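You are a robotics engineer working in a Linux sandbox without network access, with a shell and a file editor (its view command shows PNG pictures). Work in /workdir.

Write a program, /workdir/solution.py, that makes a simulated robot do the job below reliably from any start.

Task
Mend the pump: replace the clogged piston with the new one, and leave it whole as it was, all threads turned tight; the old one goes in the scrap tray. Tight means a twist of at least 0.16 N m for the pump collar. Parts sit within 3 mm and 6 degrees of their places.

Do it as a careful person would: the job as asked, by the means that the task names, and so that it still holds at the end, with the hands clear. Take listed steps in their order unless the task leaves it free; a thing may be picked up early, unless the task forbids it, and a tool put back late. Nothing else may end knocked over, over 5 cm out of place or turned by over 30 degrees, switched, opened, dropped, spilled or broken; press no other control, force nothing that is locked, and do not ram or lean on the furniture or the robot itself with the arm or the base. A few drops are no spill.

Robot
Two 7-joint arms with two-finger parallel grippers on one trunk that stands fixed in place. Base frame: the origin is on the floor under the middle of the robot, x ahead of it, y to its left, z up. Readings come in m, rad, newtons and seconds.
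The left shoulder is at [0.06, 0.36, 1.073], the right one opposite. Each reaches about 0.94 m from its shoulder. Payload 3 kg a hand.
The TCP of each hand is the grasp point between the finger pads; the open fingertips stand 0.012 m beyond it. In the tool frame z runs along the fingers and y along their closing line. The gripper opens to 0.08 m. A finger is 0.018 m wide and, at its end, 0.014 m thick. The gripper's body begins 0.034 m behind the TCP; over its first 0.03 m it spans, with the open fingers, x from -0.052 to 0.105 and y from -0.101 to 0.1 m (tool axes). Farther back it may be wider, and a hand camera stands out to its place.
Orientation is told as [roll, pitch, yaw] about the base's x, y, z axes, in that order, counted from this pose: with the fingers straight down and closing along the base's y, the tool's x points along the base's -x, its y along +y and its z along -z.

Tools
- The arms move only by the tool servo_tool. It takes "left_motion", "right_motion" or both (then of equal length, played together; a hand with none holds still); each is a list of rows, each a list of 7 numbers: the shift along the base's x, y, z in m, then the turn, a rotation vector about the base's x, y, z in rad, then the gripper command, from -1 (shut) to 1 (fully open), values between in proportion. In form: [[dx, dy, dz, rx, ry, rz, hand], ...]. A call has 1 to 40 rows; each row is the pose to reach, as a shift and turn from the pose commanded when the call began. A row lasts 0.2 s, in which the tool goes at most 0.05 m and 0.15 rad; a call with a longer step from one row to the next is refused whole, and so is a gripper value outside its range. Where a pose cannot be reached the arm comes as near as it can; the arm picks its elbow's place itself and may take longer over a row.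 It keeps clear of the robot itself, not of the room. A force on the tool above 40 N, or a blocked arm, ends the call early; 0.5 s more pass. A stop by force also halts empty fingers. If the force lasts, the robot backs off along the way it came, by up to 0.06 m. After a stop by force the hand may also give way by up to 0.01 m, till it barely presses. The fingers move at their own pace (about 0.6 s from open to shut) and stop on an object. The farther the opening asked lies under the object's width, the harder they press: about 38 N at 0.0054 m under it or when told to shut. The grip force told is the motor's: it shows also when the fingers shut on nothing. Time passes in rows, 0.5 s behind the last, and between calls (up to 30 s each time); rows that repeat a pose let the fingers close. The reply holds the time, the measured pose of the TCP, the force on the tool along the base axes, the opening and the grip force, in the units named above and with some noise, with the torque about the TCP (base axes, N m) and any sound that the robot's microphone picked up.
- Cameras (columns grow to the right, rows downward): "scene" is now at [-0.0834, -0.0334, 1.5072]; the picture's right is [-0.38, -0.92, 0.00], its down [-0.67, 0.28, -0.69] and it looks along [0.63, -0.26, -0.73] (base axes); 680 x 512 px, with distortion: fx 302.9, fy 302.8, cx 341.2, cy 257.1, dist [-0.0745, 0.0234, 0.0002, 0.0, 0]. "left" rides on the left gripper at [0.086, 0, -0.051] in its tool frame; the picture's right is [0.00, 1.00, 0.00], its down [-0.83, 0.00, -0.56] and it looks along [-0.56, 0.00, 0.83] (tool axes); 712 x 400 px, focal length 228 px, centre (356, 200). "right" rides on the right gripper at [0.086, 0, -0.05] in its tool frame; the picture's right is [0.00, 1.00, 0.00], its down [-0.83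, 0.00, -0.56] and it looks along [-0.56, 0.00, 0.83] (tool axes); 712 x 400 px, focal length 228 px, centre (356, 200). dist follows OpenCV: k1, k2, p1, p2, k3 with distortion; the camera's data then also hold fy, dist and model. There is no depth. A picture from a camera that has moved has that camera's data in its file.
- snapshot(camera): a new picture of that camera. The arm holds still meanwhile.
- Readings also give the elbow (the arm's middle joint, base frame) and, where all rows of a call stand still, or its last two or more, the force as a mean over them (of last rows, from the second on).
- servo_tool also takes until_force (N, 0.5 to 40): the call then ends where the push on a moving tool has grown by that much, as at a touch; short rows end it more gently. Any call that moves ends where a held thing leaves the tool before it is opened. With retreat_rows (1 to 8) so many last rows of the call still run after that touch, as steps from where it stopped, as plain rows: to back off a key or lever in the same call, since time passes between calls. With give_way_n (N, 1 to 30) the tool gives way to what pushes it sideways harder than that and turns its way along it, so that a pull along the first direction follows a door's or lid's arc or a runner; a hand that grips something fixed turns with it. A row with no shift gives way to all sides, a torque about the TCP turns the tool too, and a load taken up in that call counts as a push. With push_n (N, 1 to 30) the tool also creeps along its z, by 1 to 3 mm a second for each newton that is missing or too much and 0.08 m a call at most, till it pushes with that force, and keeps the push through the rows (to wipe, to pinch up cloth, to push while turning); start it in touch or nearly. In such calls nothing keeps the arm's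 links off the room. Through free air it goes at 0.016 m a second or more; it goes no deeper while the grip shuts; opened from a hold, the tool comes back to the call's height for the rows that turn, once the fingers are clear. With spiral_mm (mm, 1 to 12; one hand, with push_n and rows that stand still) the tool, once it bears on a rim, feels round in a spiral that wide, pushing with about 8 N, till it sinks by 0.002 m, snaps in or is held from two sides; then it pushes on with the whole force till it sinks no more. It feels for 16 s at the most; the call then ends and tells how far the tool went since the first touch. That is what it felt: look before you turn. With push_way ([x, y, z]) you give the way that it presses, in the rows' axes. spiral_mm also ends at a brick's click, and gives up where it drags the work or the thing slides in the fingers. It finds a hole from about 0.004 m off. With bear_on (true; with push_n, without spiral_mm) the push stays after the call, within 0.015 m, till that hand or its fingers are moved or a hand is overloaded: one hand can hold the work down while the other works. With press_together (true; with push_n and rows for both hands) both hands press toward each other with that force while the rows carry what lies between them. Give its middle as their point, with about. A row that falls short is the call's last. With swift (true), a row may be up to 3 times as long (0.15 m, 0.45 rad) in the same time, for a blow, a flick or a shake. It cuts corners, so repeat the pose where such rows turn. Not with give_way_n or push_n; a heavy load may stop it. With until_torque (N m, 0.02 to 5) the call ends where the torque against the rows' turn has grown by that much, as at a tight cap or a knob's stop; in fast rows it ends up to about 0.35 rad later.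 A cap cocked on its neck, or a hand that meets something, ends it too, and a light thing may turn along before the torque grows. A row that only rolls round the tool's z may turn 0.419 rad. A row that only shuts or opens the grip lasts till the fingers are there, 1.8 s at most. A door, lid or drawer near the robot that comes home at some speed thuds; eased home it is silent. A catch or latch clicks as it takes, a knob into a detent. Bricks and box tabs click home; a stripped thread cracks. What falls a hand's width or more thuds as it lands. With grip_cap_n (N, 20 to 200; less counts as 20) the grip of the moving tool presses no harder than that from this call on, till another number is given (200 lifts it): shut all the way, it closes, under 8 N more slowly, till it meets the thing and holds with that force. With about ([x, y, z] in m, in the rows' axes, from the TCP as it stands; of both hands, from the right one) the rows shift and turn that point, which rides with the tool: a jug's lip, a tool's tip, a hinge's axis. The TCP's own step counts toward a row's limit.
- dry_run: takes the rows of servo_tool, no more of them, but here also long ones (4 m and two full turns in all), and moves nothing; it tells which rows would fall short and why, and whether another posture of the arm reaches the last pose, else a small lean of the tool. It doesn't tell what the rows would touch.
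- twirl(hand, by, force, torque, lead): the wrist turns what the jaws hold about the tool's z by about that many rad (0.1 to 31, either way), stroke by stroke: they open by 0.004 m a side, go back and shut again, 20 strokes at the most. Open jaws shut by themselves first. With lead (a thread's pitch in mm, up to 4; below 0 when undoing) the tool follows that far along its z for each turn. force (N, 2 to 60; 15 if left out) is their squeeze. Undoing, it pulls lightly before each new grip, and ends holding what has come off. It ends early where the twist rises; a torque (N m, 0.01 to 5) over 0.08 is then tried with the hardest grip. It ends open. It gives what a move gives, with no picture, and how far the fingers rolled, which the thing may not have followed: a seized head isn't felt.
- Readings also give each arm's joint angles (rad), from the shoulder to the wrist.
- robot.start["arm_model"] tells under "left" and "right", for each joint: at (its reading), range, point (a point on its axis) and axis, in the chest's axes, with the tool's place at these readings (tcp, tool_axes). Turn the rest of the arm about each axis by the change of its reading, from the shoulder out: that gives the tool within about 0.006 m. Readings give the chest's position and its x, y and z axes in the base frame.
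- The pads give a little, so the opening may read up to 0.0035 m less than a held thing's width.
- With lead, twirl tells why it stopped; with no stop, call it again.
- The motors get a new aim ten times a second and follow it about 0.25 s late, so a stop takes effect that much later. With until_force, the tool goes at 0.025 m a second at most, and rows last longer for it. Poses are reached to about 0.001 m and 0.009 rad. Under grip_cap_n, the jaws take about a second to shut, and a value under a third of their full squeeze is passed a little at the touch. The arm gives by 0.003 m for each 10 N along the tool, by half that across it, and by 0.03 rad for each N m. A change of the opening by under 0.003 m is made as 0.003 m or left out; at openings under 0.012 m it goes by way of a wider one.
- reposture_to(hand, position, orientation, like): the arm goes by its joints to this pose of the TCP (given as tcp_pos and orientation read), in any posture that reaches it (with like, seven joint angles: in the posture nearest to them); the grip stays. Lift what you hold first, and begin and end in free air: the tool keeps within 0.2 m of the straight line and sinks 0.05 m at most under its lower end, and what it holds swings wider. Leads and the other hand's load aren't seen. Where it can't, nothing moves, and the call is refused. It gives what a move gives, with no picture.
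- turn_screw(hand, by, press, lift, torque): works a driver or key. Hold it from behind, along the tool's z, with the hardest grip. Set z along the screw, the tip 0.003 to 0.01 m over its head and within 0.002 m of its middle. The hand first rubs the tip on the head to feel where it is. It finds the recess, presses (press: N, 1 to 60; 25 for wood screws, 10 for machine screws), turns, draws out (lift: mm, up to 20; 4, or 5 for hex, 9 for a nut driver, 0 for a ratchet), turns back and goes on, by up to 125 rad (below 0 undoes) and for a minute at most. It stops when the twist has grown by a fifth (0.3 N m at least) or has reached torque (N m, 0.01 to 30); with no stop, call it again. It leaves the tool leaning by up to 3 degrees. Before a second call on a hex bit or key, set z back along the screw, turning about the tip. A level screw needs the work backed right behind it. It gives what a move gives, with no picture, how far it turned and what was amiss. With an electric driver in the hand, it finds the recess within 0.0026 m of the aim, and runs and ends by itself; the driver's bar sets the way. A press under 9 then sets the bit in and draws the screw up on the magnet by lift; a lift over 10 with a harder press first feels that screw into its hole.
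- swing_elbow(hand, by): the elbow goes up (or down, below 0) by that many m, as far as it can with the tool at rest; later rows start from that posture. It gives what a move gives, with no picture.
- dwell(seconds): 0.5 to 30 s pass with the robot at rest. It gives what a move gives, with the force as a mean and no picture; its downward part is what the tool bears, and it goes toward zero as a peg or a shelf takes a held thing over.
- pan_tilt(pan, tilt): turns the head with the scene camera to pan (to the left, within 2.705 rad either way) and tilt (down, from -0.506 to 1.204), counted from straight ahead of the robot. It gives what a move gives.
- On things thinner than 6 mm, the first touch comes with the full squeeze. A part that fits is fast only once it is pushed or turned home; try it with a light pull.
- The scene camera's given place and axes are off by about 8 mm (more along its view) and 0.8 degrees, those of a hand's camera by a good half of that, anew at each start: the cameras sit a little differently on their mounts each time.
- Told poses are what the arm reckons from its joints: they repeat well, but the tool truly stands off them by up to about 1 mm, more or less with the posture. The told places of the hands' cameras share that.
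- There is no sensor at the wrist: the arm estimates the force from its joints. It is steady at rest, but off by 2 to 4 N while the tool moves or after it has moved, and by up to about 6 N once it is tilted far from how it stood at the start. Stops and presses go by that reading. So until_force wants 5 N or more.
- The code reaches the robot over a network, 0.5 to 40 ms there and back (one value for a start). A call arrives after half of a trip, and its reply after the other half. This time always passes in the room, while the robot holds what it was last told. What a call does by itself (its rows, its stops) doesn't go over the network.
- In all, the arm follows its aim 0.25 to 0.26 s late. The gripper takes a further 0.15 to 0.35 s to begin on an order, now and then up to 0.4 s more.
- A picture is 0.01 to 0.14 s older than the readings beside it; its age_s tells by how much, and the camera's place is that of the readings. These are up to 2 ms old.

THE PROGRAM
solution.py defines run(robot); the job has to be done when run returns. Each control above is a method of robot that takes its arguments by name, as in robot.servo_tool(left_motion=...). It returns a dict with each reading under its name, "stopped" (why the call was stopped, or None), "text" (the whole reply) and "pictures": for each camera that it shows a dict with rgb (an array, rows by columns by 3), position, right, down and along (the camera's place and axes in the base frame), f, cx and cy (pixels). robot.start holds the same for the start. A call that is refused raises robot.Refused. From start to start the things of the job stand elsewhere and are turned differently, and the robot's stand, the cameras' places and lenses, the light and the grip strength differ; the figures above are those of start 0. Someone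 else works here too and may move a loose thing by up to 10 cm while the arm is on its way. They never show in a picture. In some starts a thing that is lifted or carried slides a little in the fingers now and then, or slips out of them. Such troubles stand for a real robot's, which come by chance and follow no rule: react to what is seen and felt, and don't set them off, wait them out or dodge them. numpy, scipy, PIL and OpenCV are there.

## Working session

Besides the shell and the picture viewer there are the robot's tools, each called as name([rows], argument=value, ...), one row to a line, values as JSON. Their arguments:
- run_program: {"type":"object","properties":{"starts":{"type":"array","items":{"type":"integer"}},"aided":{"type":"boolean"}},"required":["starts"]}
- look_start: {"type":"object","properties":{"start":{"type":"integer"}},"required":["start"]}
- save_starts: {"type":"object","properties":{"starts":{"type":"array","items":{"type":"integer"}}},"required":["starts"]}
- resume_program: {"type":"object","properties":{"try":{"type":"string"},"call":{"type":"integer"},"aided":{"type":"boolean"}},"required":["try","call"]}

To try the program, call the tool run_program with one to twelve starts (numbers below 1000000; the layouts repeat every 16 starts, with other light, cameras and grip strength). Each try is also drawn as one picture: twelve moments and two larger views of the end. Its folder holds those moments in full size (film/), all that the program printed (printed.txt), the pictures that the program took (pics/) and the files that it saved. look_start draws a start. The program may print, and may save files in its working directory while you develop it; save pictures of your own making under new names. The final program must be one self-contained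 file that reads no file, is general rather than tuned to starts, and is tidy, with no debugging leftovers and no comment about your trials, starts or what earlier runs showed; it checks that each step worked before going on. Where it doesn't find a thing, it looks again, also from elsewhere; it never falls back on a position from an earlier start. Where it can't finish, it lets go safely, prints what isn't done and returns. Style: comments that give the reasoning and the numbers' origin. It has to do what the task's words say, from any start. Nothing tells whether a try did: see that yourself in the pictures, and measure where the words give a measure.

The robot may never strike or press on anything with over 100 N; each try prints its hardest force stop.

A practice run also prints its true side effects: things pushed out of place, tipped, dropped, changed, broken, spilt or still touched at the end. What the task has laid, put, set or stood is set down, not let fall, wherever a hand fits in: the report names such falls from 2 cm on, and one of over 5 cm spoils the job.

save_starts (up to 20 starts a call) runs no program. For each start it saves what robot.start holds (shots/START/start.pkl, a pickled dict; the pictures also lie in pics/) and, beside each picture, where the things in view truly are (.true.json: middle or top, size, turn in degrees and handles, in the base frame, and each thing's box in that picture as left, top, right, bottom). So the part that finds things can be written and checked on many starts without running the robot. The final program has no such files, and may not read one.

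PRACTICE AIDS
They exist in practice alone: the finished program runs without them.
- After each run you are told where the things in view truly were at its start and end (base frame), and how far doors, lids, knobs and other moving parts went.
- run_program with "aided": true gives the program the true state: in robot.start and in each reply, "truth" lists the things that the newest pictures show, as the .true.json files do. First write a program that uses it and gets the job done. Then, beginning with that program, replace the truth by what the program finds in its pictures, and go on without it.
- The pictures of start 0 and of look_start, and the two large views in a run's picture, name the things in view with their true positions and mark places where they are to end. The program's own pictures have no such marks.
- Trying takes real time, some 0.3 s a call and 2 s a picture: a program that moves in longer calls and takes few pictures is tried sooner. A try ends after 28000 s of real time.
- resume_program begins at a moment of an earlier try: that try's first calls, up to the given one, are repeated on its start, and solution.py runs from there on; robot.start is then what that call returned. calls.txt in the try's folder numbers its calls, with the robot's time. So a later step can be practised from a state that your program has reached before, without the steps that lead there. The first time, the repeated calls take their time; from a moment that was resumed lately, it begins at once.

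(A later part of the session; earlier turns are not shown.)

```bash
cd /workdir; ls; ls src; wc -l src/*.py; cat build.sh src/build.sh 2>/dev/null
```

```text
ba.py
build.sh
d0.pkl
ds.py
dv.py
e1.py
e2.py
e2base.py
e3.py
ed.py
harness.py
lib.py
m1.py
m2.py
mont.py
notes.py
pics
rp.py
runs
shots
solution.py
src
src_v1
src_v2
src_v3
start0
t1.py
t10.py
t11.py
t12.py
t13.py
t14.py
t15.py
t16.py
t17.py
t18.py
t19.py
t2.py
t20.py
t21.py
t22.py
t23.py
t24.py
t25.py
t26.py
t27.py
t28.py
t29.py
t3.py
t4.py
t5.py
t6.py
t7.py
t8.py
t9.py
v
vt.py
x_diag.py
x_drop.py
x_reach.py
x_scan.py
x_servo.py
a_geom.py
a_things.py
b_vision.py
c_motion.py
d_scene.py
e_hand.py
f_job.py
  154 src/a_geom.py
  112 src/a_things.py
  349 src/b_vision.py
  183 src/c_motion.py
  290 src/d_scene.py
  255 src/e_hand.py
  246 src/f_job.py
 1589 total
#!/bin/bash
# dev build: sources + harness (+ optional fault file)
cat src/a_geom.py src/a_things.py src/b_vision.py src/c_motion.py src/d_scene.py src/e_hand.py src/f_job.py harness.py $1 > solution.py
python3 -c "import ast;ast.parse(open('solution.py').read())" && python3 -m pyflakes solution.py 2>/dev/null
```

```bash
cd /workdir; cat src/a_geom.py src/a_things.py
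```

```text
from collections import namedtuple
from contextlib import suppress
from functools import lru_cache
from itertools import product

import cv2
import numpy as np
from scipy import ndimage
from scipy.spatial.transform import Rotation

# ----------------------------------------------------------------------------
# Geometry. A pose is a 4x4 matrix; lengths are in m, angles in rad.
# ----------------------------------------------------------------------------
X, Y, Z = np.eye(3)


def pose(place=(0, 0, 0), turn=(0, 0, 0)):
    """Pose from a position and a rotation (vector or matrix)."""
    turn = np.asarray(turn, float)
    T = np.eye(4)
    T[:3, :3] = turn if turn.ndim == 2 else cv2.Rodrigues(turn)[0]
    T[:3, 3] = place
    return T


def spin(turn):
    return pose(turn=turn)


def apply(T, points):
    return np.asarray(points) @ T[:3, :3].T + T[:3, 3]


def inverse(T):
    return pose(-T[:3, :3].T @ T[:3, 3], T[:3, :3].T)


def rotvec(T):
    return Rotation.from_matrix(T[:3, :3]).as_rotvec()


def norm(v):
    return np.linalg.norm(v, axis=-1)


def angle(a, b):
    return np.arctan2(norm(np.cross(a, b)), np.dot(a, b))


def swing(a, b):
    """Rotation vector of the shortest turn that takes direction a to b."""
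    axis = np.cross(a, b)
    return angle(a, b) * (axis / norm(axis) if norm(axis) > 1e-9 else X)


def heading(v):
    return np.arctan2(v[1], v[0])


def wrap(a):
    return (a + np.pi) % (2 * np.pi) - np.pi


def upright(T):
    """Within 2.5 degrees."""
    return T[2, 2] > 0.999


def nudged(T, shift=(0, 0, 0), turn=(0, 0, 0)):
    """T shifted along, and turned about its own origin round, the base axes."""
    return pose(T[:3, 3] + shift, spin(turn)[:3, :3] @ T[:3, :3])


def raised(T, by):
    return nudged(T, by * Z)


def grid(*axes):
    return np.stack(np.meshgrid(*axes, indexing="ij"), -1).reshape(-1, len(axes))


class Solid(namedtuple("Solid", "round T half colour")):
    """A cylinder along its own z (round) or a box, with its half sizes."""

    def placed(self, T):
        return self._replace(T=T @ self.T)

    def entry(self, origin, rays):
        """How far along each ray the solid begins; infinite for a miss."""
        o, d = apply(inverse(self.T), origin), rays @ self.T[:3, :3] + 1e-12
        a, b = (-self.half - o) / d, (self.half - o) / d
        near, far = np.minimum(a, b).max(1), np.maximum(a, b).min(1)
        if self.round:
            dd, od = d[:, 0] ** 2 + d[:, 1] ** 2, d[:, :2] @ o[:2]
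            square = od ** 2 - dd * (o[:2] @ o[:2] - self.half[0] ** 2)
            root = np.sqrt(np.maximum(square, 0))
            near, far = np.maximum(near, (-od - root) / dd), np.minimum(far, (-od + root) / dd)
        return np.where((near < far) & (near > 0), near, np.inf)

    def distance(self, points):
        """Distance of points from the surface, negative inside."""
        q = np.abs(apply(inverse(self.T), points))
        if self.round:
            q = np.stack([np.hypot(q[..., 0], q[..., 1]), q[..., 2]], -1) - self.half[1:]
        else:
            q = q - self.half
        return norm(np.maximum(q, 0)) + np.minimum(q.max(-1), 0)

    def skin(self, step):
        """Points all over the surface."""
        points = grid(*[np.linspace(-h, h, int(2 * h / step) + 2) for h in self.half])
        if self.round:
            points[:, :2] *= self.half[0] / np.maximum(norm(points[:, :2]), self.half[0])[:, None]
        points = apply(self.T, points)
        return points[self.distance(points) > -1e-6]

    def edges(self, eye, step):
        """Points and tangents on all lines that can form the outline seen from eye."""
        points, tangents = [], []

        def line(middle, k):
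            n = max(2, int(2 * self.half[k] / step))
            along = ((np.arange(n) + 0.5) / n * 2 - 1) * self.half[k]
            points.append(middle + np.outer(along, np.eye(3)[k]))
            tangents.append(np.tile(np.eye(3)[k], (n, 1)))

        if self.round:
            r, _, h = self.half
            a = np.linspace(0, 2 * np.pi, max(8, int(2 * np.pi * r / step)), endpoint=False)
            for z in (-h, h):
                points.append(np.stack([r * np.cos(a), r * np.sin(a), z + 0 * a], 1))
                tangents.append(np.stack([-np.sin(a), np.cos(a), 0 * a], 1))
            e = apply(inverse(self.T), eye)
            if norm(e[:2]) > r:
                for a in heading(e) + np.array([-1, 1]) * np.arccos(r / norm(e[:2])):
                    line(r * np.array([np.cos(a), np.sin(a), 0]), 2)
        else:
            for k in range(3):
                for signs in ((0, 1, 1), (0, 1, -1), (0, -1, 1), (0, -1, -1)):
                    line(np.roll(signs, k) * self.half, k)
        return apply(self.T, np.vstack(points)), np.vstack(tangents) @ self.T[:3, :3].T


def rod(a, b, radius, colour=None):
    """Cylinder between two points, all in mm; a bare number is a height on the z axis."""
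    a, b = (np.array(p if np.ndim(p) else (0, 0, p)) / 1000 for p in (a, b))
    half = np.array([radius / 1000, radius / 1000, norm(b - a) / 2])
    return Solid(True, pose((a + b) / 2, swing(Z, b - a)), half, colour)


def block(low, high, colour=None):
    """Box between two corners in mm."""
    low, high = np.array(low) / 1000, np.array(high) / 1000
    return Solid(False, pose((low + high) / 2), np.abs(high - low) / 2, colour)


# ----------------------------------------------------------------------------
# The things of the job and the hand. Sizes (mm) are the parts' own, measured
# from close pictures; each thing's origin is the middle of its underside.
# ----------------------------------------------------------------------------
def freedom(shift, turn, axes=np.eye(4)):
    """How far a pose may be off (one sigma), along and about the given axes."""
    return np.kron(np.eye(2), axes[:3, :3]) * np.r_[np.ones(3) * shift, np.ones(3) * turn]


class Thing:
    """A rigid thing: solids in its own frame, and its pose T while that is known.

    The first solid is the one that it is looked for by. rests are the ways it
    can lie on a flat top, each as (lean of its axis, turn about that axis).
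    hole is the height of the face that has a hole in its middle.
    """

    def __init__(self, name, solids, rests=((0, 0),), hole=None, T=None):
        self.name, self.solids, self.rests, self.hole, self.T = name, solids, rests, hole, T
        self.skin = np.vstack([s.skin(0.006) for s in solids])

    def placed(self, T=None):
        return [s.placed(self.T if T is None else T) for s in self.solids]

    def middle(self):
        return apply(self.T, self.skin.mean(0))

    def resting(self, place, way, rest=(0, 0)):
        """Its pose when it rests on a top with its middle over place, turned by way."""
        turn = spin(way * Z) @ spin(rest[0] * Y) @ spin(rest[1] * Z)
        x, y, _ = apply(turn, self.solids[-1].T[2, 3] / 2 * Z)
        return nudged(turn, place - (x, y, apply(turn, self.skin)[:, 2].min()))

    def leeway(self, shift, turn):
        """Freedom of a resting thing: along and round on the top, hardly up or over."""
        tipped = 0.005 if abs(self.T[2, 2]) > 0.999 else 0.08
        return freedom((shift, shift, 0.0005 + 0.03 * tipped), (tipped, tipped, turn))


class Part(Thing):
    """A part of the pump, taken across its axis at one of holds (heights on the axis, the best first).

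    On its side it can also be taken by two faces: faces is their distance, and how far from the axis the TCP
    is then. seat is the height of its underside over the table in the whole pump.
    """

    def __init__(self, name, solids, rests, hole, holds, faces, seat):
        super().__init__(name, solids, rests, hole)
        self.holds, self.faces, self.seat = holds, faces, seat
        self.core = [s for s in solids if norm(s.T[:2, 3]) < 1e-6]  # the cylinders on its axis
        self.round = len(self.core) == len(solids)

    def tips_back(self, rest, tip):
        """Whether it falls back into rest from tip off: its middle must still be rising at half as much again."""
        low, high = (self.resting(0 * Z, 0, (rest[0] + k * tip, rest[1])) for k in (1, 1.5))
        return apply(high - low, self.skin.mean(0))[2] > 0

    def spins(self, T):
        """Poses that look the same as T; of a lying part, only those with the y axis about level."""
        if not self.round:
            return [T]
        if abs(T[2, 2]) > 0.9:
            return [T @ spin(a * Z) for a in np.arange(24) * np.pi / 12]
        return [T @ spin((heading(T[2]) + a + b) * Z) for a in (0, np.pi) for b in (0, -0.08, 0.08, -0.16, 0.16)]


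def piston(name, foot, stem):
    solids = [rod(0, 15, 15.1, foot), rod(15, 73, 7.1, stem), rod(73, 83.8, 5, stem), rod(83.8, 85, 3.8, stem)]
    # Lying, it rests on foot and tip, so its axis dips by 6 degrees.
    return Part(name, solids, ((0, 0), (1.68, 0)), None, (0.06, 0.045, 0.03, 0.0075), (0.015, 0.0215), 0.058)


def collar():
    solids = [rod(0, 17, 26.3, "dark"), rod(17, 20, 26.7, "dark")]
    return Part("collar", solids, ((0, 0), (np.pi, 0), (np.pi / 2, 0)), 0.0185, (0.018, 0.010, 0.003), (0.02, 0.02), 0.0835)


def head():
    """The spout points along x; with the head on its side, the spout's end touches the table too."""
    solids = [rod(0, 20.8, 16.1, "white"), rod((10, 0, 17), (47, 0, 17), 4.5, "white"),
              rod((46, 0, 17), (52.2, 0, 8), 4.5, "white"), rod(20.8, 24, 13.6, "white")]
    rests = (0, 0), (np.pi, 0), (np.pi / 2, 1.33), (np.pi / 2, -1.33)
    return Part("head", solids, rests, 0, (0.0155, 0.008, 0.001), (0.024, 0.008), 0.132)


HOLDER = [block((-60.7, -40.5, 0), (60.7, 40.5, 6), "navy"), block((-82.6, -12.3, 0), (82.6, 12.3, 1.5), "navy"),
          block((21, -20.3, 6), (41.6, 20.3, 59.5), "navy"), block((-41.6, -20.3, 6), (-21, 20.3, 59.5), "navy"),
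          rod(32, 87, 20.4, "white"), rod(87, 97.5, 22.2, "white"), rod(97.5, 98.5, 16)]
TRAY = [block((-82, -56, 0), (82, 56, 4), "red"),
        block((-85, -60, 4), (85, -54, 28), "red"), block((-85, 54, 4), (85, 60, 28), "red"),
        block((-85, -54, 4), (-79, 54, 28), "red"), block((79, -54, 4), (85, 54, 28), "red")]
CUP = [rod(2, 11, 20, "brass"), block((-30, -26, 0), (30, 26, 2), "brass")]

# In m from here on. Heights over the table of the barrel's rim, the piston's tip and the tray's floor:
RIM, TIP, TRAY_FLOOR = 0.1005, 0.143, 0.004
PISTON_LENGTH, HEAD_HEIGHT, COLLAR_HEIGHT, COLLAR_WIDTH = 0.085, 0.024, 0.020, 0.053
PITCH = 0.003  # of the collar's right-hand thread, which takes three turns
PALM, FULLY_OPEN = 0.034, 0.08  # from the robot's data sheet
SLIDE = 0.025  # how far a part can slide down between the pads and still be held


def hand_solids(opening):
    """The hand in the tool frame: pads, fingers, palm, back, camera, its bracket, a lug opposite, and wrist."""
    gap = 500 * opening
    pads = [block((-9, s * gap, -3), (9, s * (gap + 15), 12), "dark") for s in (-1, 1)]
    fingers = [rod((0, s * (gap + 14), -3), (0, s * (gap + 31), -40), 10, "white") for s in (-1, 1)]
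    camera = block((-13, -15, -22), (13, 15, 4)).placed(pose((0.086, 0, -0.05), -0.59 * Y))
    return pads + fingers + [block((-22, -101, -60), (22, 101, -34)), block((-32, -104, -135), (32, 104, -60)),
                             camera, rod((30, 0, -96), (86, 0, -68), 14), block((-53, -17, -100), (-22, 17, -43)),
                             rod(-100, -260, 52)]
```

```bash
cd /workdir; cat src/b_vision.py
```

```text
# ----------------------------------------------------------------------------
# Seeing. Things are found by their colours and then measured by laying the
# outline of their model on the edges in the pictures.
# ----------------------------------------------------------------------------
# Middle and spread of each paint as (log red/green, log blue/green, log
# brightness), after the camera's colour cast and gain have been taken out.
COLOURS = {
    "table": ((0.15, 0.19, -0.05), (0.19, 0.10, 0.55)),
    "navy": ((-0.21, 0.24, -0.85), (0.12, 0.12, 0.50)),
    "blue": ((-0.48, 0.52, -0.55), (0.22, 0.22, 0.70)),
    "pink": ((0.62, 0.33, -0.30), (0.30, 0.16, 0.80)),
    "maroon": ((0.42, 0.12, -0.50), (0.24, 0.12, 0.80)),
    "red": ((1.15, 0.00, -0.80), (0.45, 0.16, 0.80)),
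    "brass": ((0.22, -0.50, -0.20), (0.14, 0.25, 0.70)),
    "dark": ((0.02, 0.05, -1.20), (0.14, 0.14, 0.55)),
    "white": ((0.02, 0.00, 0.00), (0.08, 0.08, 0.60)),
}
# Brightness and two colour differences: white on lilac differs mainly in the latter.
CONTRAST = np.array([[0.3, 0.5, 0.2], [1.5, -1.5, 0], [0, -1.5, 1.5]], np.float32)


class View:
    """One picture with its camera. blinds are the robot's own parts in front of it."""

    def __init__(self, picture, grey, mount, skew, blinds):
        rgb, self.f = np.asarray(picture["rgb"], np.uint8), picture["f"]
        self.middle = np.array([picture["cx"], picture["cy"]], float)
        self.size = np.array(rgb.shape[1::-1])
        self.logs = np.log(cv2.GaussianBlur(rgb.astype(np.float32), (0, 0), 0.7) + 8)
        self.sharp = rgb.astype(np.float32) @ CONTRAST.T
        axes = np.array([picture[k] for k in ("right", "down", "along")], float).T
        self.told = pose(picture["position"] + skew, Rotation.from_matrix(axes).as_matrix())
        self.T, self.grey, self.blinds, self.shades = self.told @ mount, grey, blinds, {}

    def own_grey(self):
        """Grey as this camera shows it: the cast of the open fingers, at the picture's brightness."""
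        fingers = np.median(self.logs[325:350, np.r_[185:205, 507:527]], (0, 1))
        return fingers - fingers.mean() + np.percentile(self.logs.mean(2), 75)

    @property
    def eye(self):
        return self.T[:3, 3]

    def project(self, points):
        q = apply(inverse(self.T), points)
        return self.middle + self.f * q[..., :2] / np.maximum(q[..., 2:], 1e-4)

    def rays(self, pixels):
        return np.column_stack([(pixels - self.middle) / self.f, np.ones(len(pixels))]) @ self.T[:3, :3].T

    def inside(self, pixels):
        return ((pixels > 2) & (pixels < self.size - 3)).all(-1)

    def shows(self, points, others=()):
        """Which points are in the picture and hidden neither by the hand nor by others."""
        flat = points.reshape(-1, 3)
        seen = self.inside(self.project(flat))
        for solid in self.blinds + list(others):
            seen &= solid.entry(self.eye, flat - self.eye) > 1
        return seen.reshape(points.shape[:-1])

    def shade(self, colour, slack=1.0):
        """For each pixel, from 0 to 1, how well it matches a paint (with slack, also in shadow)."""
        if (colour, slack) not in self.shades:
            r, g, b = np.moveaxis(self.logs - np.float32(self.grey), -1, 0)
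            tone = r - g, b - g, np.maximum((r + g + b) / 3, -1.3)  # darker than the collar is all one
            off = sum(((f - m) / s) ** 2 for f, m, s in zip(tone, *COLOURS[colour]))
            self.shades[colour, slack] = (1 / (1 + (off / slack ** 2) ** 3)).astype(np.float32)
        return self.shades[colour, slack]

    def read(self, image, points):
        """An image's values at the pixels that points fall on."""
        u, v = np.moveaxis(np.clip(self.project(points) + 0.5, 0, self.size - 1).astype(int), -1, 0)
        return image[v, u]


def outline(view, solids, others):
    """The visible outline of solids: points, pixels, outward normals and paints."""
    points, pixels, normals, owner = [], [], [], []
    for k, solid in enumerate(solids):
        step = 4 * norm(solid.T[:3, 3] - view.eye) / view.f  # a sample every 4 pixels
        P, tangent = solid.edges(view.eye, step)
        uv = view.project(P)
        along = (view.project(P + 0.01 * step * tangent) - uv) * 100
        keep = view.inside(uv) & (norm(along) > 1) & (solid.colour is not None)
        n = along[keep, ::-1] * (1, -1) / norm(along[keep])[:, None]
        n *= np.sign(((uv[keep] - view.project(solid.T[:3, 3])) * n).sum(1))[:, None]
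        points.append(P[keep]), pixels.append(uv[keep]), normals.append(n), owner.append(np.full(len(n), k))
    points, pixels, normals, owner = map(np.concatenate, (points, pixels, normals, owner))
    # A line counts where the ray just inside it meets its own solid first and
    # the ray just outside meets another paint.
    everything = solids + others + view.blinds
    paints = np.array([str(s.colour) for s in everything] + [""])
    rays = view.rays(np.vstack([pixels - normals, pixels + 2 * normals]))
    depth = np.array([s.entry(view.eye, rays) for s in everything] + [np.full(len(rays), 1e9)])
    inner, outer = depth.argmin(0).reshape(2, -1)
    keep = (inner == owner) & (paints[outer] != paints[owner])
    return points[keep], pixels[keep], normals[keep], paints[owner[keep]]


def find_edges(view, pixels, normals, paints, reach):
    """Offset (pixels, outward) and clarity of the best edge across each outline point."""
    steps = np.arange(-reach - 3, reach + 3.1, 0.5)
    grid = (pixels[:, None] + steps[:, None] * normals[:, None]).astype(np.float32)
    side = np.float32(normals[:, None, ::-1] * (1.2, -1.2))

    def profile(image):
        return sum(cv2.remap(image, grid + k * side, None, cv2.INTER_LINEAR) for k in (-1, 0, 1)) / 3

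    colours = profile(view.sharp)
    slope = norm(colours[:, 2:] - colours[:, :-2])[:, 3:-3]
    within, beyond = np.zeros((2,) + slope.shape)
    for paint in set(paints):
        these = paints == paint
        within[these] = profile(view.shade(paint, 2.0))[these, :-8]
        beyond[these] = profile(view.shade(paint))[these, 8:]
    # An edge is a peak of the slope with the right paint within it, and best none beyond.
    clarity = np.minimum(slope / 12, 1) * within * (1 - 0.6 * beyond)
    peak = (slope[:, 1:-1] >= slope[:, :-2]) & (slope[:, 1:-1] > slope[:, 2:])
    offsets = steps[5:-5]
    merit = peak * clarity[:, 1:-1] * np.sqrt(slope[:, 1:-1]) / (1 + (offsets / reach) ** 2)
    i, k = np.arange(len(pixels)), merit.argmax(1)
    a, b, c = slope[i, k], slope[i, k + 1], slope[i, k + 2]
    fine = np.clip((c - a) / np.maximum(2 * (2 * b - a - c), 1e-6), -0.5, 0.5)
    return offsets[k] + 0.5 * fine, clarity[i, k + 1] * peak[i, k]


def fit(free, views, others=(), reaches=(8, 5, 3, 2), mount=None):
    """Move things till their outlines lie on the edges in all views.

    free maps each thing to its freedom. With mount (the camera's freedom on the
    hand) that is solved for too and left in the views.
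    """
    things, first, eye = list(free), [t.T for t in free], [v.T for v in views]
    x = np.zeros(6 * len(things) + 6)
    for reach in reaches:
        rows, offsets, weights = [np.zeros((0, len(x)))], [[]], [[]]
        for view in views:
            for k, thing in enumerate(things):
                rest = [s for t in things if t is not thing for s in t.placed()] + list(others)
                P, uv, n, paints = outline(view, thing.placed(), rest)
                if not len(P):
                    continue
                offset, clarity = find_edges(view, uv, n, paints, reach)
                # m: pixels across the edge for each m that the point moves.
                q = apply(inverse(view.T), P)
                m = np.column_stack([n, -(n * q[:, :2]).sum(1) / q[:, 2]]) * view.f / q[:, 2:]
                J = np.zeros((len(P), len(x)))
                if mount is not None:
                    J[:, -6:] = -np.hstack([m, np.cross(q, m)]) @ mount
                m = m @ view.T[:3, :3].T
                J[:, 6 * k:6 * k + 6] = np.hstack([m, np.cross(P - thing.T[:3, 3], m)]) @ free[thing]
                rows.append(J), offsets.append(offset), weights.append(clarity)
        J, offset, clarity = map(np.concatenate, (rows, offsets, weights))
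        step, left = np.zeros(len(x)), offset
        for scale in np.geomspace(reach, max(reach / 4, 0.7), 5):
            w = clarity / (1 + (left / scale) ** 2) ** 2  # stray edges lose their say
            step = np.linalg.solve((J.T * w) @ J + np.eye(len(x)), (J.T * w) @ offset - x)
            left = offset - J @ step
        x += step
        for k, thing in enumerate(things):
            thing.T = nudged(first[k], *(free[thing] @ x[6 * k:6 * k + 6]).reshape(2, 3))
        if mount is not None:
            for view, T in zip(views, eye):
                view.T = T @ pose(*(mount @ x[-6:]).reshape(2, 3))


def ring(radius, n=8, z=0.0):
    a = np.arange(n) * 2 * np.pi / n
    return np.column_stack([radius * np.cos(a), radius * np.sin(a), np.full(n, z)])


def peaks(places, scores, apart, count):
    """Indices of the best scores whose places are some way apart."""
    scores, found = scores.copy(), []
    while len(found) < count and scores.max() > 0:
        found.append(scores.argmax())
        scores[norm(places - places[found[-1]]) < apart] = 0
    return found


def agreement(views, scores, seen):
    """Mean score over the views that show a place; few views count for less."""
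    return (np.array(scores) * seen).sum(0) / (np.sum(seen, 0) + 0.15 * len(views))


def paint_match(views, marks, places, turn, others=()):
    """How well all marks (paint: points) show their paint, for a thing at each of places."""
    scores = [np.prod([view.read(view.shade(paint), places[:, None] + apply(turn, points)).mean(1)
                       for paint, points in marks.items()], 0) ** (1 / len(marks)) for view in views]
    return agreement(views, scores, [view.shows(places, others) for view in views])


def search_pump(views, places):
    """Rough pose of the holder, at one of places, and its score.

    The leaflet shows drawings of the same pump; only the real one has table all
    round it and stays in one place from view to view.
    """
    marks = {"navy": grid((-0.05, 0.05), (-0.03, 0, 0.03), (0.004,)), "dark": ring(0.021, 6, 0.095),
             "table": np.vstack([grid((-0.075, 0.075), (-0.035, 0.035), (0,)), grid((-0.04, 0.04), (-0.052, 0.052), (0,))])}
    places = places[np.argsort(-paint_match(views, {"dark": marks["dark"]}, places, spin(0 * Z)))[:6000]]
    turns = [spin(a * Z) for a in np.arange(-90, 90, 7.5) * np.pi / 180]
    scores = np.array([paint_match(views, marks, places, turn) for turn in turns])
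    k, i = np.unravel_index(scores.argmax(), scores.shape)
    return nudged(turns[k], places[i]), scores.max()


def likeness(thing, views, others):
    """From 0 to 1: the share of its outline that lies on an edge with the right paint within."""
    marks = []
    for view in views:
        _, uv, n, paints = outline(view, thing.placed(), list(others))
        if len(uv):
            offset, clarity = find_edges(view, uv, n, paints, 3)
            u, v = np.clip(uv + (offset[:, None] - 2.5) * n + 0.5, 0, view.size - 1).astype(int).T
            paint = np.array([view.shade(p, 1.3)[j, i] for p, i, j in zip(paints, u, v)])
            marks += list(paint * np.minimum(clarity / 0.4, 1) * (np.abs(offset) < 1.6))
    return np.sum(marks) / max(len(marks), 25)


def hole_shows(thing, views):
    """How well the collar's hole or the head's socket shows: outlines hardly tell top from bottom.

    Both are dark, but for the hole of an overturned collar, which shows the lit table.
    """
    contrasts = [0]
    for view in views if thing.hole is not None else ():
        points = apply(thing.T, np.vstack([ring(0.002, 4, thing.hole), ring(0.012, 8, thing.hole)]))
        if view.shows(points).all() and (thing.hole > 0 or apply(inverse(thing.T), view.eye)[2] < 0):
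            tone = view.read(view.logs, points).mean(1)
            lit = 1 if thing.hole > 0 and thing.T[2, 2] < 0.7 else -1
            contrasts.append(np.clip(lit * (tone[:4].mean() - np.median(tone[4:])), -0.3, 0.6))
    return np.sum(contrasts) / len(views)


def search(thing, views, places, others):
    """Look for a thing resting at one of places on the table. Sets its pose; returns its likeness."""
    key, skin = thing.solids[0], thing.skin
    middle, size = key.T[:3, 3], key.half[:2].max()
    marks = {}
    for s in thing.solids:
        long = np.eye(3)[s.half.argmax()] * s.half.max()
        points = ring(0.65 * size, 6) if s is key and s.round else np.outer((-0.85, 0, 0.85), long)
        marks[s.colour] = np.vstack([marks.get(s.colour, np.zeros((0, 3))), apply(s.T, points) - middle])
    # First: patches of the right paint and size that stand out from what is round them. A strip of
    # tape does not: it runs on in two opposite directions.
    spots, scores = places + 0.013 * Z, []
    for view in views:
        inner = spots[:, None] + ring(0.7 * key.half[:2].min(), 6)
        tone = view.read(view.logs, inner).mean(1, keepdims=True)
        contrast = np.minimum(norm(view.read(view.logs, spots[:, None] + ring(1.1 * size + 0.012, 16)) - tone) / 0.2, 1)
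        alone = np.maximum(contrast[:, :8], contrast[:, 8:]).min(1)
        scores.append(view.read(view.shade(key.colour), inner).mean(1) * contrast.mean(1) * alone)
    scores = agreement(views, scores, [view.shows(spots, others) for view in views])
    # Then at each patch: for each way of lying the likeliest heading, laid on the edges.
    found = [(0, None)]
    for i in peaks(places, scores * (scores > 0.4 * scores.max()), 0.025, 4):
        near = places[i] + grid(*[np.linspace(-1, 1, 9) * max(0.01, 0.35 * size)] * 2, (0,))
        for lean, roll in thing.rests:
            tries = []
            for way in np.arange(0, 2 * np.pi, 0.2):
                turn = spin(way * Z) @ spin(lean * Y) @ spin(roll * Z)
                middles = near + (apply(turn, middle)[2] - apply(turn, skin)[:, 2].min()) * Z
                match = paint_match(views, marks, middles, turn, others)
                # Of the places that match about equally well, the middle one.
                tries.append((match.max(), nudged(turn, middles[match >= 0.97 * match.max()].mean(0)) @ pose(-middle)))
            tries.sort(key=lambda t: -t[0])
            for _, thing.T in tries[:1] if lean in (0, np.pi) else tries[:8:2]:
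                fit({thing: thing.leeway(0.006, 0.2)}, views, others, (12, 8, 5, 3))
                if min(s.distance(apply(thing.T, skin)).min() for s in others) < -0.008:
                    continue  # it cannot lie inside something else
                found.append((likeness(thing, views, others), thing.T))
    score, thing.T = max(found, key=lambda f: f[0])
    return score and which_way_round(thing, views, others)


def which_way_round(thing, views, others):
    """Turn a flat-lying collar or head over, or the spout elsewhere, if that fits better. Returns its likeness."""
    if thing.hole is not None and abs(thing.T[2, 2]) > 0.9:
        found, first, over = [], thing.T, pose(thing.skin[:, 2].max() * Z, np.pi * X)
        for flip, way in product((np.eye(4), over), (0,) if thing.round else np.arange(0, 6.2, 0.3)):
            thing.T = first @ spin(way * Z) @ flip
            fit({thing: thing.leeway(0.003, 0.15)}, views, others, (6, 4, 2))
            found.append((likeness(thing, views, others) + hole_shows(thing, views), thing.T))
        _, thing.T = max(found, key=lambda f: f[0])
        note("way round", thing.name, likeness(thing, views, others), hole_shows(thing, views), thing.T)
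    return likeness(thing, views, others)


def tumbled(thing, views, others):
    """Try a part every way round about its middle, as it may lean on something. Returns its likeness."""
    found, middle, ways = [], thing.middle(), np.arange(0, 6.2, 0.7)
    for way, lean, roll in product(ways, np.arange(0.4, 2.9, 0.47), ways[:1] if thing.round else ways):
        thing.T = pose(middle, way * Z) @ spin(lean * Y) @ spin(roll * Z) @ pose(-thing.skin.mean(0))
        fit({thing: freedom(0.005, 0.2)}, views, others, (12, 8, 5, 3))
        found.append((likeness(thing, views, others) + 0.2 * hole_shows(thing, views), thing.T))
    _, thing.T = max(found, key=lambda f: f[0])
    note("tumbled", thing.name, likeness(thing, views, others), thing.T)
    return likeness(thing, views, others)


def search_leaflet(views, frame):
    """The leaflet that leans beside the pump, as a list of one solid or none.

    Its face is the plane on which all views show the same print.
    """
    face = grid(np.linspace(-0.09, 0.09, 37), np.linspace(0.03, 0.2, 35), (0,))
    prints = [cv2.GaussianBlur(view.logs.mean(2), (0, 0), 1.5) for view in views]

    def plane(way, off, lean):
        return frame @ spin(way * Z) @ pose(off * Y, (np.pi / 2 - lean) * X)

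    def sameness(guess):
        points = apply(plane(*guess), face)
        rows = np.array([v.read(p, points) for v, p in zip(views, prints) if v.inside(v.project(points)).mean() > 0.8])
        if len(rows) < 3:
            return 0
        rows -= rows.mean(1, keepdims=True)
        rows /= norm(rows)[:, None] + 1e-9
        return (norm(rows.sum(0)) ** 2 - len(rows)) / (len(rows) * (len(rows) - 1))

    best = max(grid((0, np.pi), np.arange(0.04, 0.2, 0.008), np.arange(0.2, 0.8, 0.08)), key=sameness)
    for step in (1, 0.5, 0.25):
        best = max(best + step * grid(*[np.arange(-2, 3)] * 3) * (0.03, 0.004, 0.03), key=sameness)
    if sameness(best) < 0.35:
        return []
    # It reaches along its foot to where the table shows again.
    along = np.arange(-0.4, 0.401, 0.01)
    foot = apply(plane(*best), grid(along, (0.03,), (0,)))
    table = agreement(views, [v.read(v.shade("table"), foot) for v in views], [v.shows(foot) for v in views]) > 0.5
    ends = along[table & (along < -0.05)].max(initial=-0.4), along[table & (along > 0.05)].min(initial=0.4)
    return [block((1000 * ends[0], -20, -200), (1000 * ends[1], 330, 0)).placed(plane(*best))]


def map_table(views, frame, others):
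    """Places on the table's plane, and how far each lies inside its painted top (outside: below 0)."""
    step, xs, ys = 0.005, np.arange(-0.5, 0.5, 0.005), np.arange(-0.4, 0.4, 0.005)
    places = apply(frame, grid(xs, ys, (0,)))
    painted = agreement(views, [v.read(v.shade("table"), places) for v in views], [v.shows(places, others) for v in views])
    patches, _ = ndimage.label(ndimage.binary_opening(painted.reshape(len(xs), -1) > 0.3, iterations=2))
    sizes = np.bincount(patches.ravel()) * (np.arange(patches.max() + 1) > 0)
    # The top is convex, so the hull of its large patches also covers stains and what stands on it.
    cells = np.argwhere(sizes[patches] > 0.15 * sizes.max())[:, ::-1].astype(np.int32)
    top = np.pad(cv2.fillConvexPoly(np.zeros(patches.shape, np.uint8), cv2.convexHull(cells), 1), 1) > 0
    inside = ndimage.distance_transform_edt(top) - ndimage.distance_transform_edt(~top)
    return places, step * inside[1:-1, 1:-1].ravel()
```

```bash
cd /workdir; cat src/c_motion.py
```

```text
# ----------------------------------------------------------------------------
# Moving. The hand comes to things and leaves them straight up and down, so a
# map of heights is enough to keep it clear of them.
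# ----------------------------------------------------------------------------
class Mishap(Exception):
    """A step went wrong in a way that a fresh look and another go may mend."""


class Stuck(Exception):
    """The job cannot be finished."""


class Relief:
    """The height of the table and the solids on it, each widened by a margin."""
    CELL, CELLS = 0.003, 600

    def __init__(self, centre, solids, margin):
        self.corner = centre[:2] - self.CELL * self.CELLS / 2
        top = np.full((self.CELLS, self.CELLS), centre[2], np.float32)
        for solid in solids:
            extent = np.abs(solid.T[:2, :3]) @ solid.half
            low, high = self.cells(solid.T[:2, 3] + np.outer((-1, 1), extent))
            i, j = grid(*map(np.arange, low, high + 1)).T
            sky = solid.T[:3, 3] + 100 * Z  # far enough for the rays to be upright
            floor = np.column_stack([self.corner + self.CELL * np.column_stack([i, j]), 0 * i])
            top[i, j] = np.maximum(top[i, j], sky[2] * (1 - solid.entry(sky, floor - sky)))
        across = 2 * round(margin / self.CELL) + 1
        self.top = cv2.dilate(top, cv2.getStructuringElement(cv2.MORPH_ELLIPSE, (across, across)))

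    def cells(self, points):
        return np.clip((points[:, :2] - self.corner) / self.CELL + 0.5, 0, self.CELLS - 1).astype(int)

    def under(self, points):
        return self.top[tuple(self.cells(points).T)]

    def clearance(self, points):
        return (points[:, 2] - self.under(points)).min()


DOWN = spin(np.pi * Y)  # the tool at orientation (0, 0, 0)
CLEAR = 1.06  # a height of the TCP over everything on the table


@lru_cache(None)
def hand_skin(*openings):
    """Points all over the hand, with the fingers at each of openings."""
    fingers = [s.skin(0.007) for opening in openings for s in hand_solids(opening)[:4]]
    *body, wrist = hand_solids(0)[4:]
    return np.vstack(fingers + [s.skin(0.012) for s in body] + [wrist.skin(0.025)])


class Arm:
    """One arm: what it can reach, and moves along paths of tool poses."""
    # From arm_model: the wrist joint lies 0.207 m behind the TCP and 0.088 m off
    # the tool's axis; upper arm and forearm are 0.327 and 0.393 m long.
    WRIST, UPPER, FORE = np.array([-0.088, 0, 0.207]), 0.327, 0.393
    # The last joint's range as the hand's yaw, counted from the arm's own bearing, less 0.15 rad.
    YAWS = -1.92, 3.5
    FOREARM = rod((55, 0, -45), (-190, 0, 160), 70).skin(0.025)

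    def __init__(self, robot, side):
        self.robot, self.side, self.reading, self.gap = robot, side, robot.start, FULLY_OPEN
        self.shoulder = np.array([0.06, 0.36 if side == "left" else -0.36, 1.073])

    def read(self, name):
        return np.array(self.reading[f"{self.side}_{name}"])

    @property
    def tool(self):
        return pose(self.read("tcp_pos"), Rotation.from_euler("xyz", self.read("orientation")).as_matrix()) @ DOWN

    def bearing(self, place):
        return heading(place - self.shoulder)

    def facing(self, place, yaw, lean=0.0):
        """Tool pose at place, with yaw counted from the arm's bearing and the fingers leant outward."""
        return pose(place, self.bearing(place) * Z) @ spin(-lean * Y) @ spin(yaw * Z) @ DOWN

    def split(self, T):
        """A tool pose as position, lean (a rotation vector) and yaw, unwrapped to the last joint's range."""
        lean, middle = swing(-Z, T[:3, 2]), self.bearing(T[:3, 3]) + np.mean(self.YAWS)
        return np.r_[T[:3, 3], lean, middle + wrap(heading((spin(-lean) @ T @ DOWN)[:, 0]) - middle)]

    def wrist(self, T):
        """The wrist joint's frame: x away from the shoulder, z up the tool."""
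        return pose(T[:3, 3], swing(-Z, T[:3, 2])) @ spin(self.bearing(T[:3, 3]) * Z) @ pose(self.WRIST)

    def strain(self, T, stretch=0.716):
        """How awkward a tool pose is with the elbow up; infinite where the wrist cannot be, or is beyond stretch."""
        wrist = self.wrist(T)
        span = wrist[:3, 3] - self.shoulder
        length = norm(span)
        if length > stretch or norm(span[:2]) < 0.27:  # stretched, or folded against the trunk
            return np.inf
        # The forearm's direction in the wrist's frame; its axis dips 0.21 rad more than the bone.
        bend = np.arccos((length ** 2 + self.FORE ** 2 - self.UPPER ** 2) / (2 * length * self.FORE))
        dip = np.arcsin(-span[2] / length) + bend + 0.21
        ahead, aside, _ = apply(spin(heading(span) * Z) @ spin(dip * Y), X) @ wrist[:3, :3]
        # Past straight, the wrist bends only 0.58 rad more, and hardly sideways.
        if ahead < -0.48 or (ahead < 0.15 and abs(aside) > 0.2):
            return np.inf
        yaw = self.split(T)[6] - self.bearing(T[:3, 3]) - np.arctan2(aside, max(ahead, 0.3))
        if not self.YAWS[0] < yaw < self.YAWS[1]:
            return np.inf
        return angle(T[:3, 2], -Z) ** 2 + 0.02 * abs(yaw - 0.3) + 10 * max(0, length - 0.67)

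    def body(self, T, *openings):
        """Points all over hand, wrist and forearm."""
        forearm = pose(self.wrist(T)[:3, 3], self.bearing(T[:3, 3]) * Z)
        return np.vstack([apply(T, hand_skin(*openings)), apply(forearm, self.FOREARM)])

    def path(self, start, goal, step=0.03):
        """Poses from start to goal; the yaw goes the way round that the last joint allows."""
        a, b = self.split(start), self.split(goal)
        n = int(max(norm((b - a)[:3]) / step, (norm((b - a)[3:6]) + abs(b - a)[6]) / 0.13)) + 1
        return [pose(s[:3], s[3:6]) @ spin(s[6] * Z) @ DOWN for s in np.linspace(a, b, n + 1)]

    def rows(self, start, poses):
        """Rows that lead from start through poses, with the turns unwrapped."""
        rows, turn = [], np.zeros(3)
        for T in poses:
            short = rotvec(T @ inverse(start))
            turn = min(short, short * (1 - 2 * np.pi / max(norm(short), 1e-9)), key=lambda t: norm(t - turn))
            rows.append([*map(float, T[:3, 3] - start[:3, 3]), *map(float, turn), 2 * self.gap / FULLY_OPEN - 1])
        return rows

    def reaches(self, goal):
        """Whether the robot itself says that it gets from here to goal."""
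        start = self.tool
        rows = self.rows(start, self.path(start, goal)[::-3][::-1])
        return "fall short" not in self.robot.dry_run(**{f"{self.side}_motion": rows})["text"]

    def fell_short(self):
        return "out of reach" in self.reading["text"]

    def heed(self, reply):
        """Take in a reply. True if the call ended at the touch or twist asked for."""
        self.reading, stop = reply, reply["stopped"]
        if stop and "asked" not in stop:
            raise Mishap(stop)
        if self.fell_short():
            raise Mishap("the arm falls short")
        return bool(stop)

    def play(self, rows, **options):
        return self.heed(self.robot.servo_tool(**{f"{self.side}_motion": rows}, **options))

    def move(self, *poses, step=0.03, **options):
        """Go through poses, step m a row. True if it stopped on the way, as options asked."""
        path = [self.tool]
        for T in poses:
            if norm(T[:3, 3] - path[-1][:3, 3]) + 0.1 * norm(rotvec(T @ inverse(path[-1]))) > 0.0004:
                path += self.path(path[-1], T, step)[1:]
        for k in range(0, len(path) - 1, 22):  # less than half a turn in a call
            rows = self.rows(path[k], path[k + 1:k + 23])
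            if self.play(rows + rows[-1:], **options):
                return True
        return False

    def shift(self, by=(0, 0, 0), roll=0.0, step=0.03, pace=0.4, **options):
        """Shift and turn about the upright from the pose last commanded, which holds under a load."""
        n = int(max(norm(np.array(by)) / step, abs(roll) / pace)) + 1
        rows = np.linspace(0, np.r_[by, 0, 0, roll], n + 1)[1:].tolist()
        return self.play([row + [2 * self.gap / FULLY_OPEN - 1] for row in rows], **options)

    def regain_posture(self):
        """After falling short, a joint is at its end or the elbow past straight; only a move by the joints undoes that."""
        def go(position, orientation, like):
            self.heed(self.robot.reposture_to(hand=self.side, position=position, orientation=orientation, like=like))

        with suppress(Mishap, self.robot.Refused):  # aim at where it is, so that it can rise into free air
            go(*(self.read(name).tolist() for name in ("tcp_pos", "orientation", "joint angles")))
            self.shift(max(0, CLEAR - self.tool[2, 3]) * Z)
        go([0.55, -0.2, 1.2], [0, 0, 0.3], [0.3, -0.15, 0, 1.9, 0, 1.4, 0])  # in the middle of all joints' ranges

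    def fingers(self, gap):
        """Open or shut the fingers; returns the opening that they come to."""
        if gap != self.gap:
            self.gap = min(gap, FULLY_OPEN)
            self.shift()
        return float(self.read("opening"))
```

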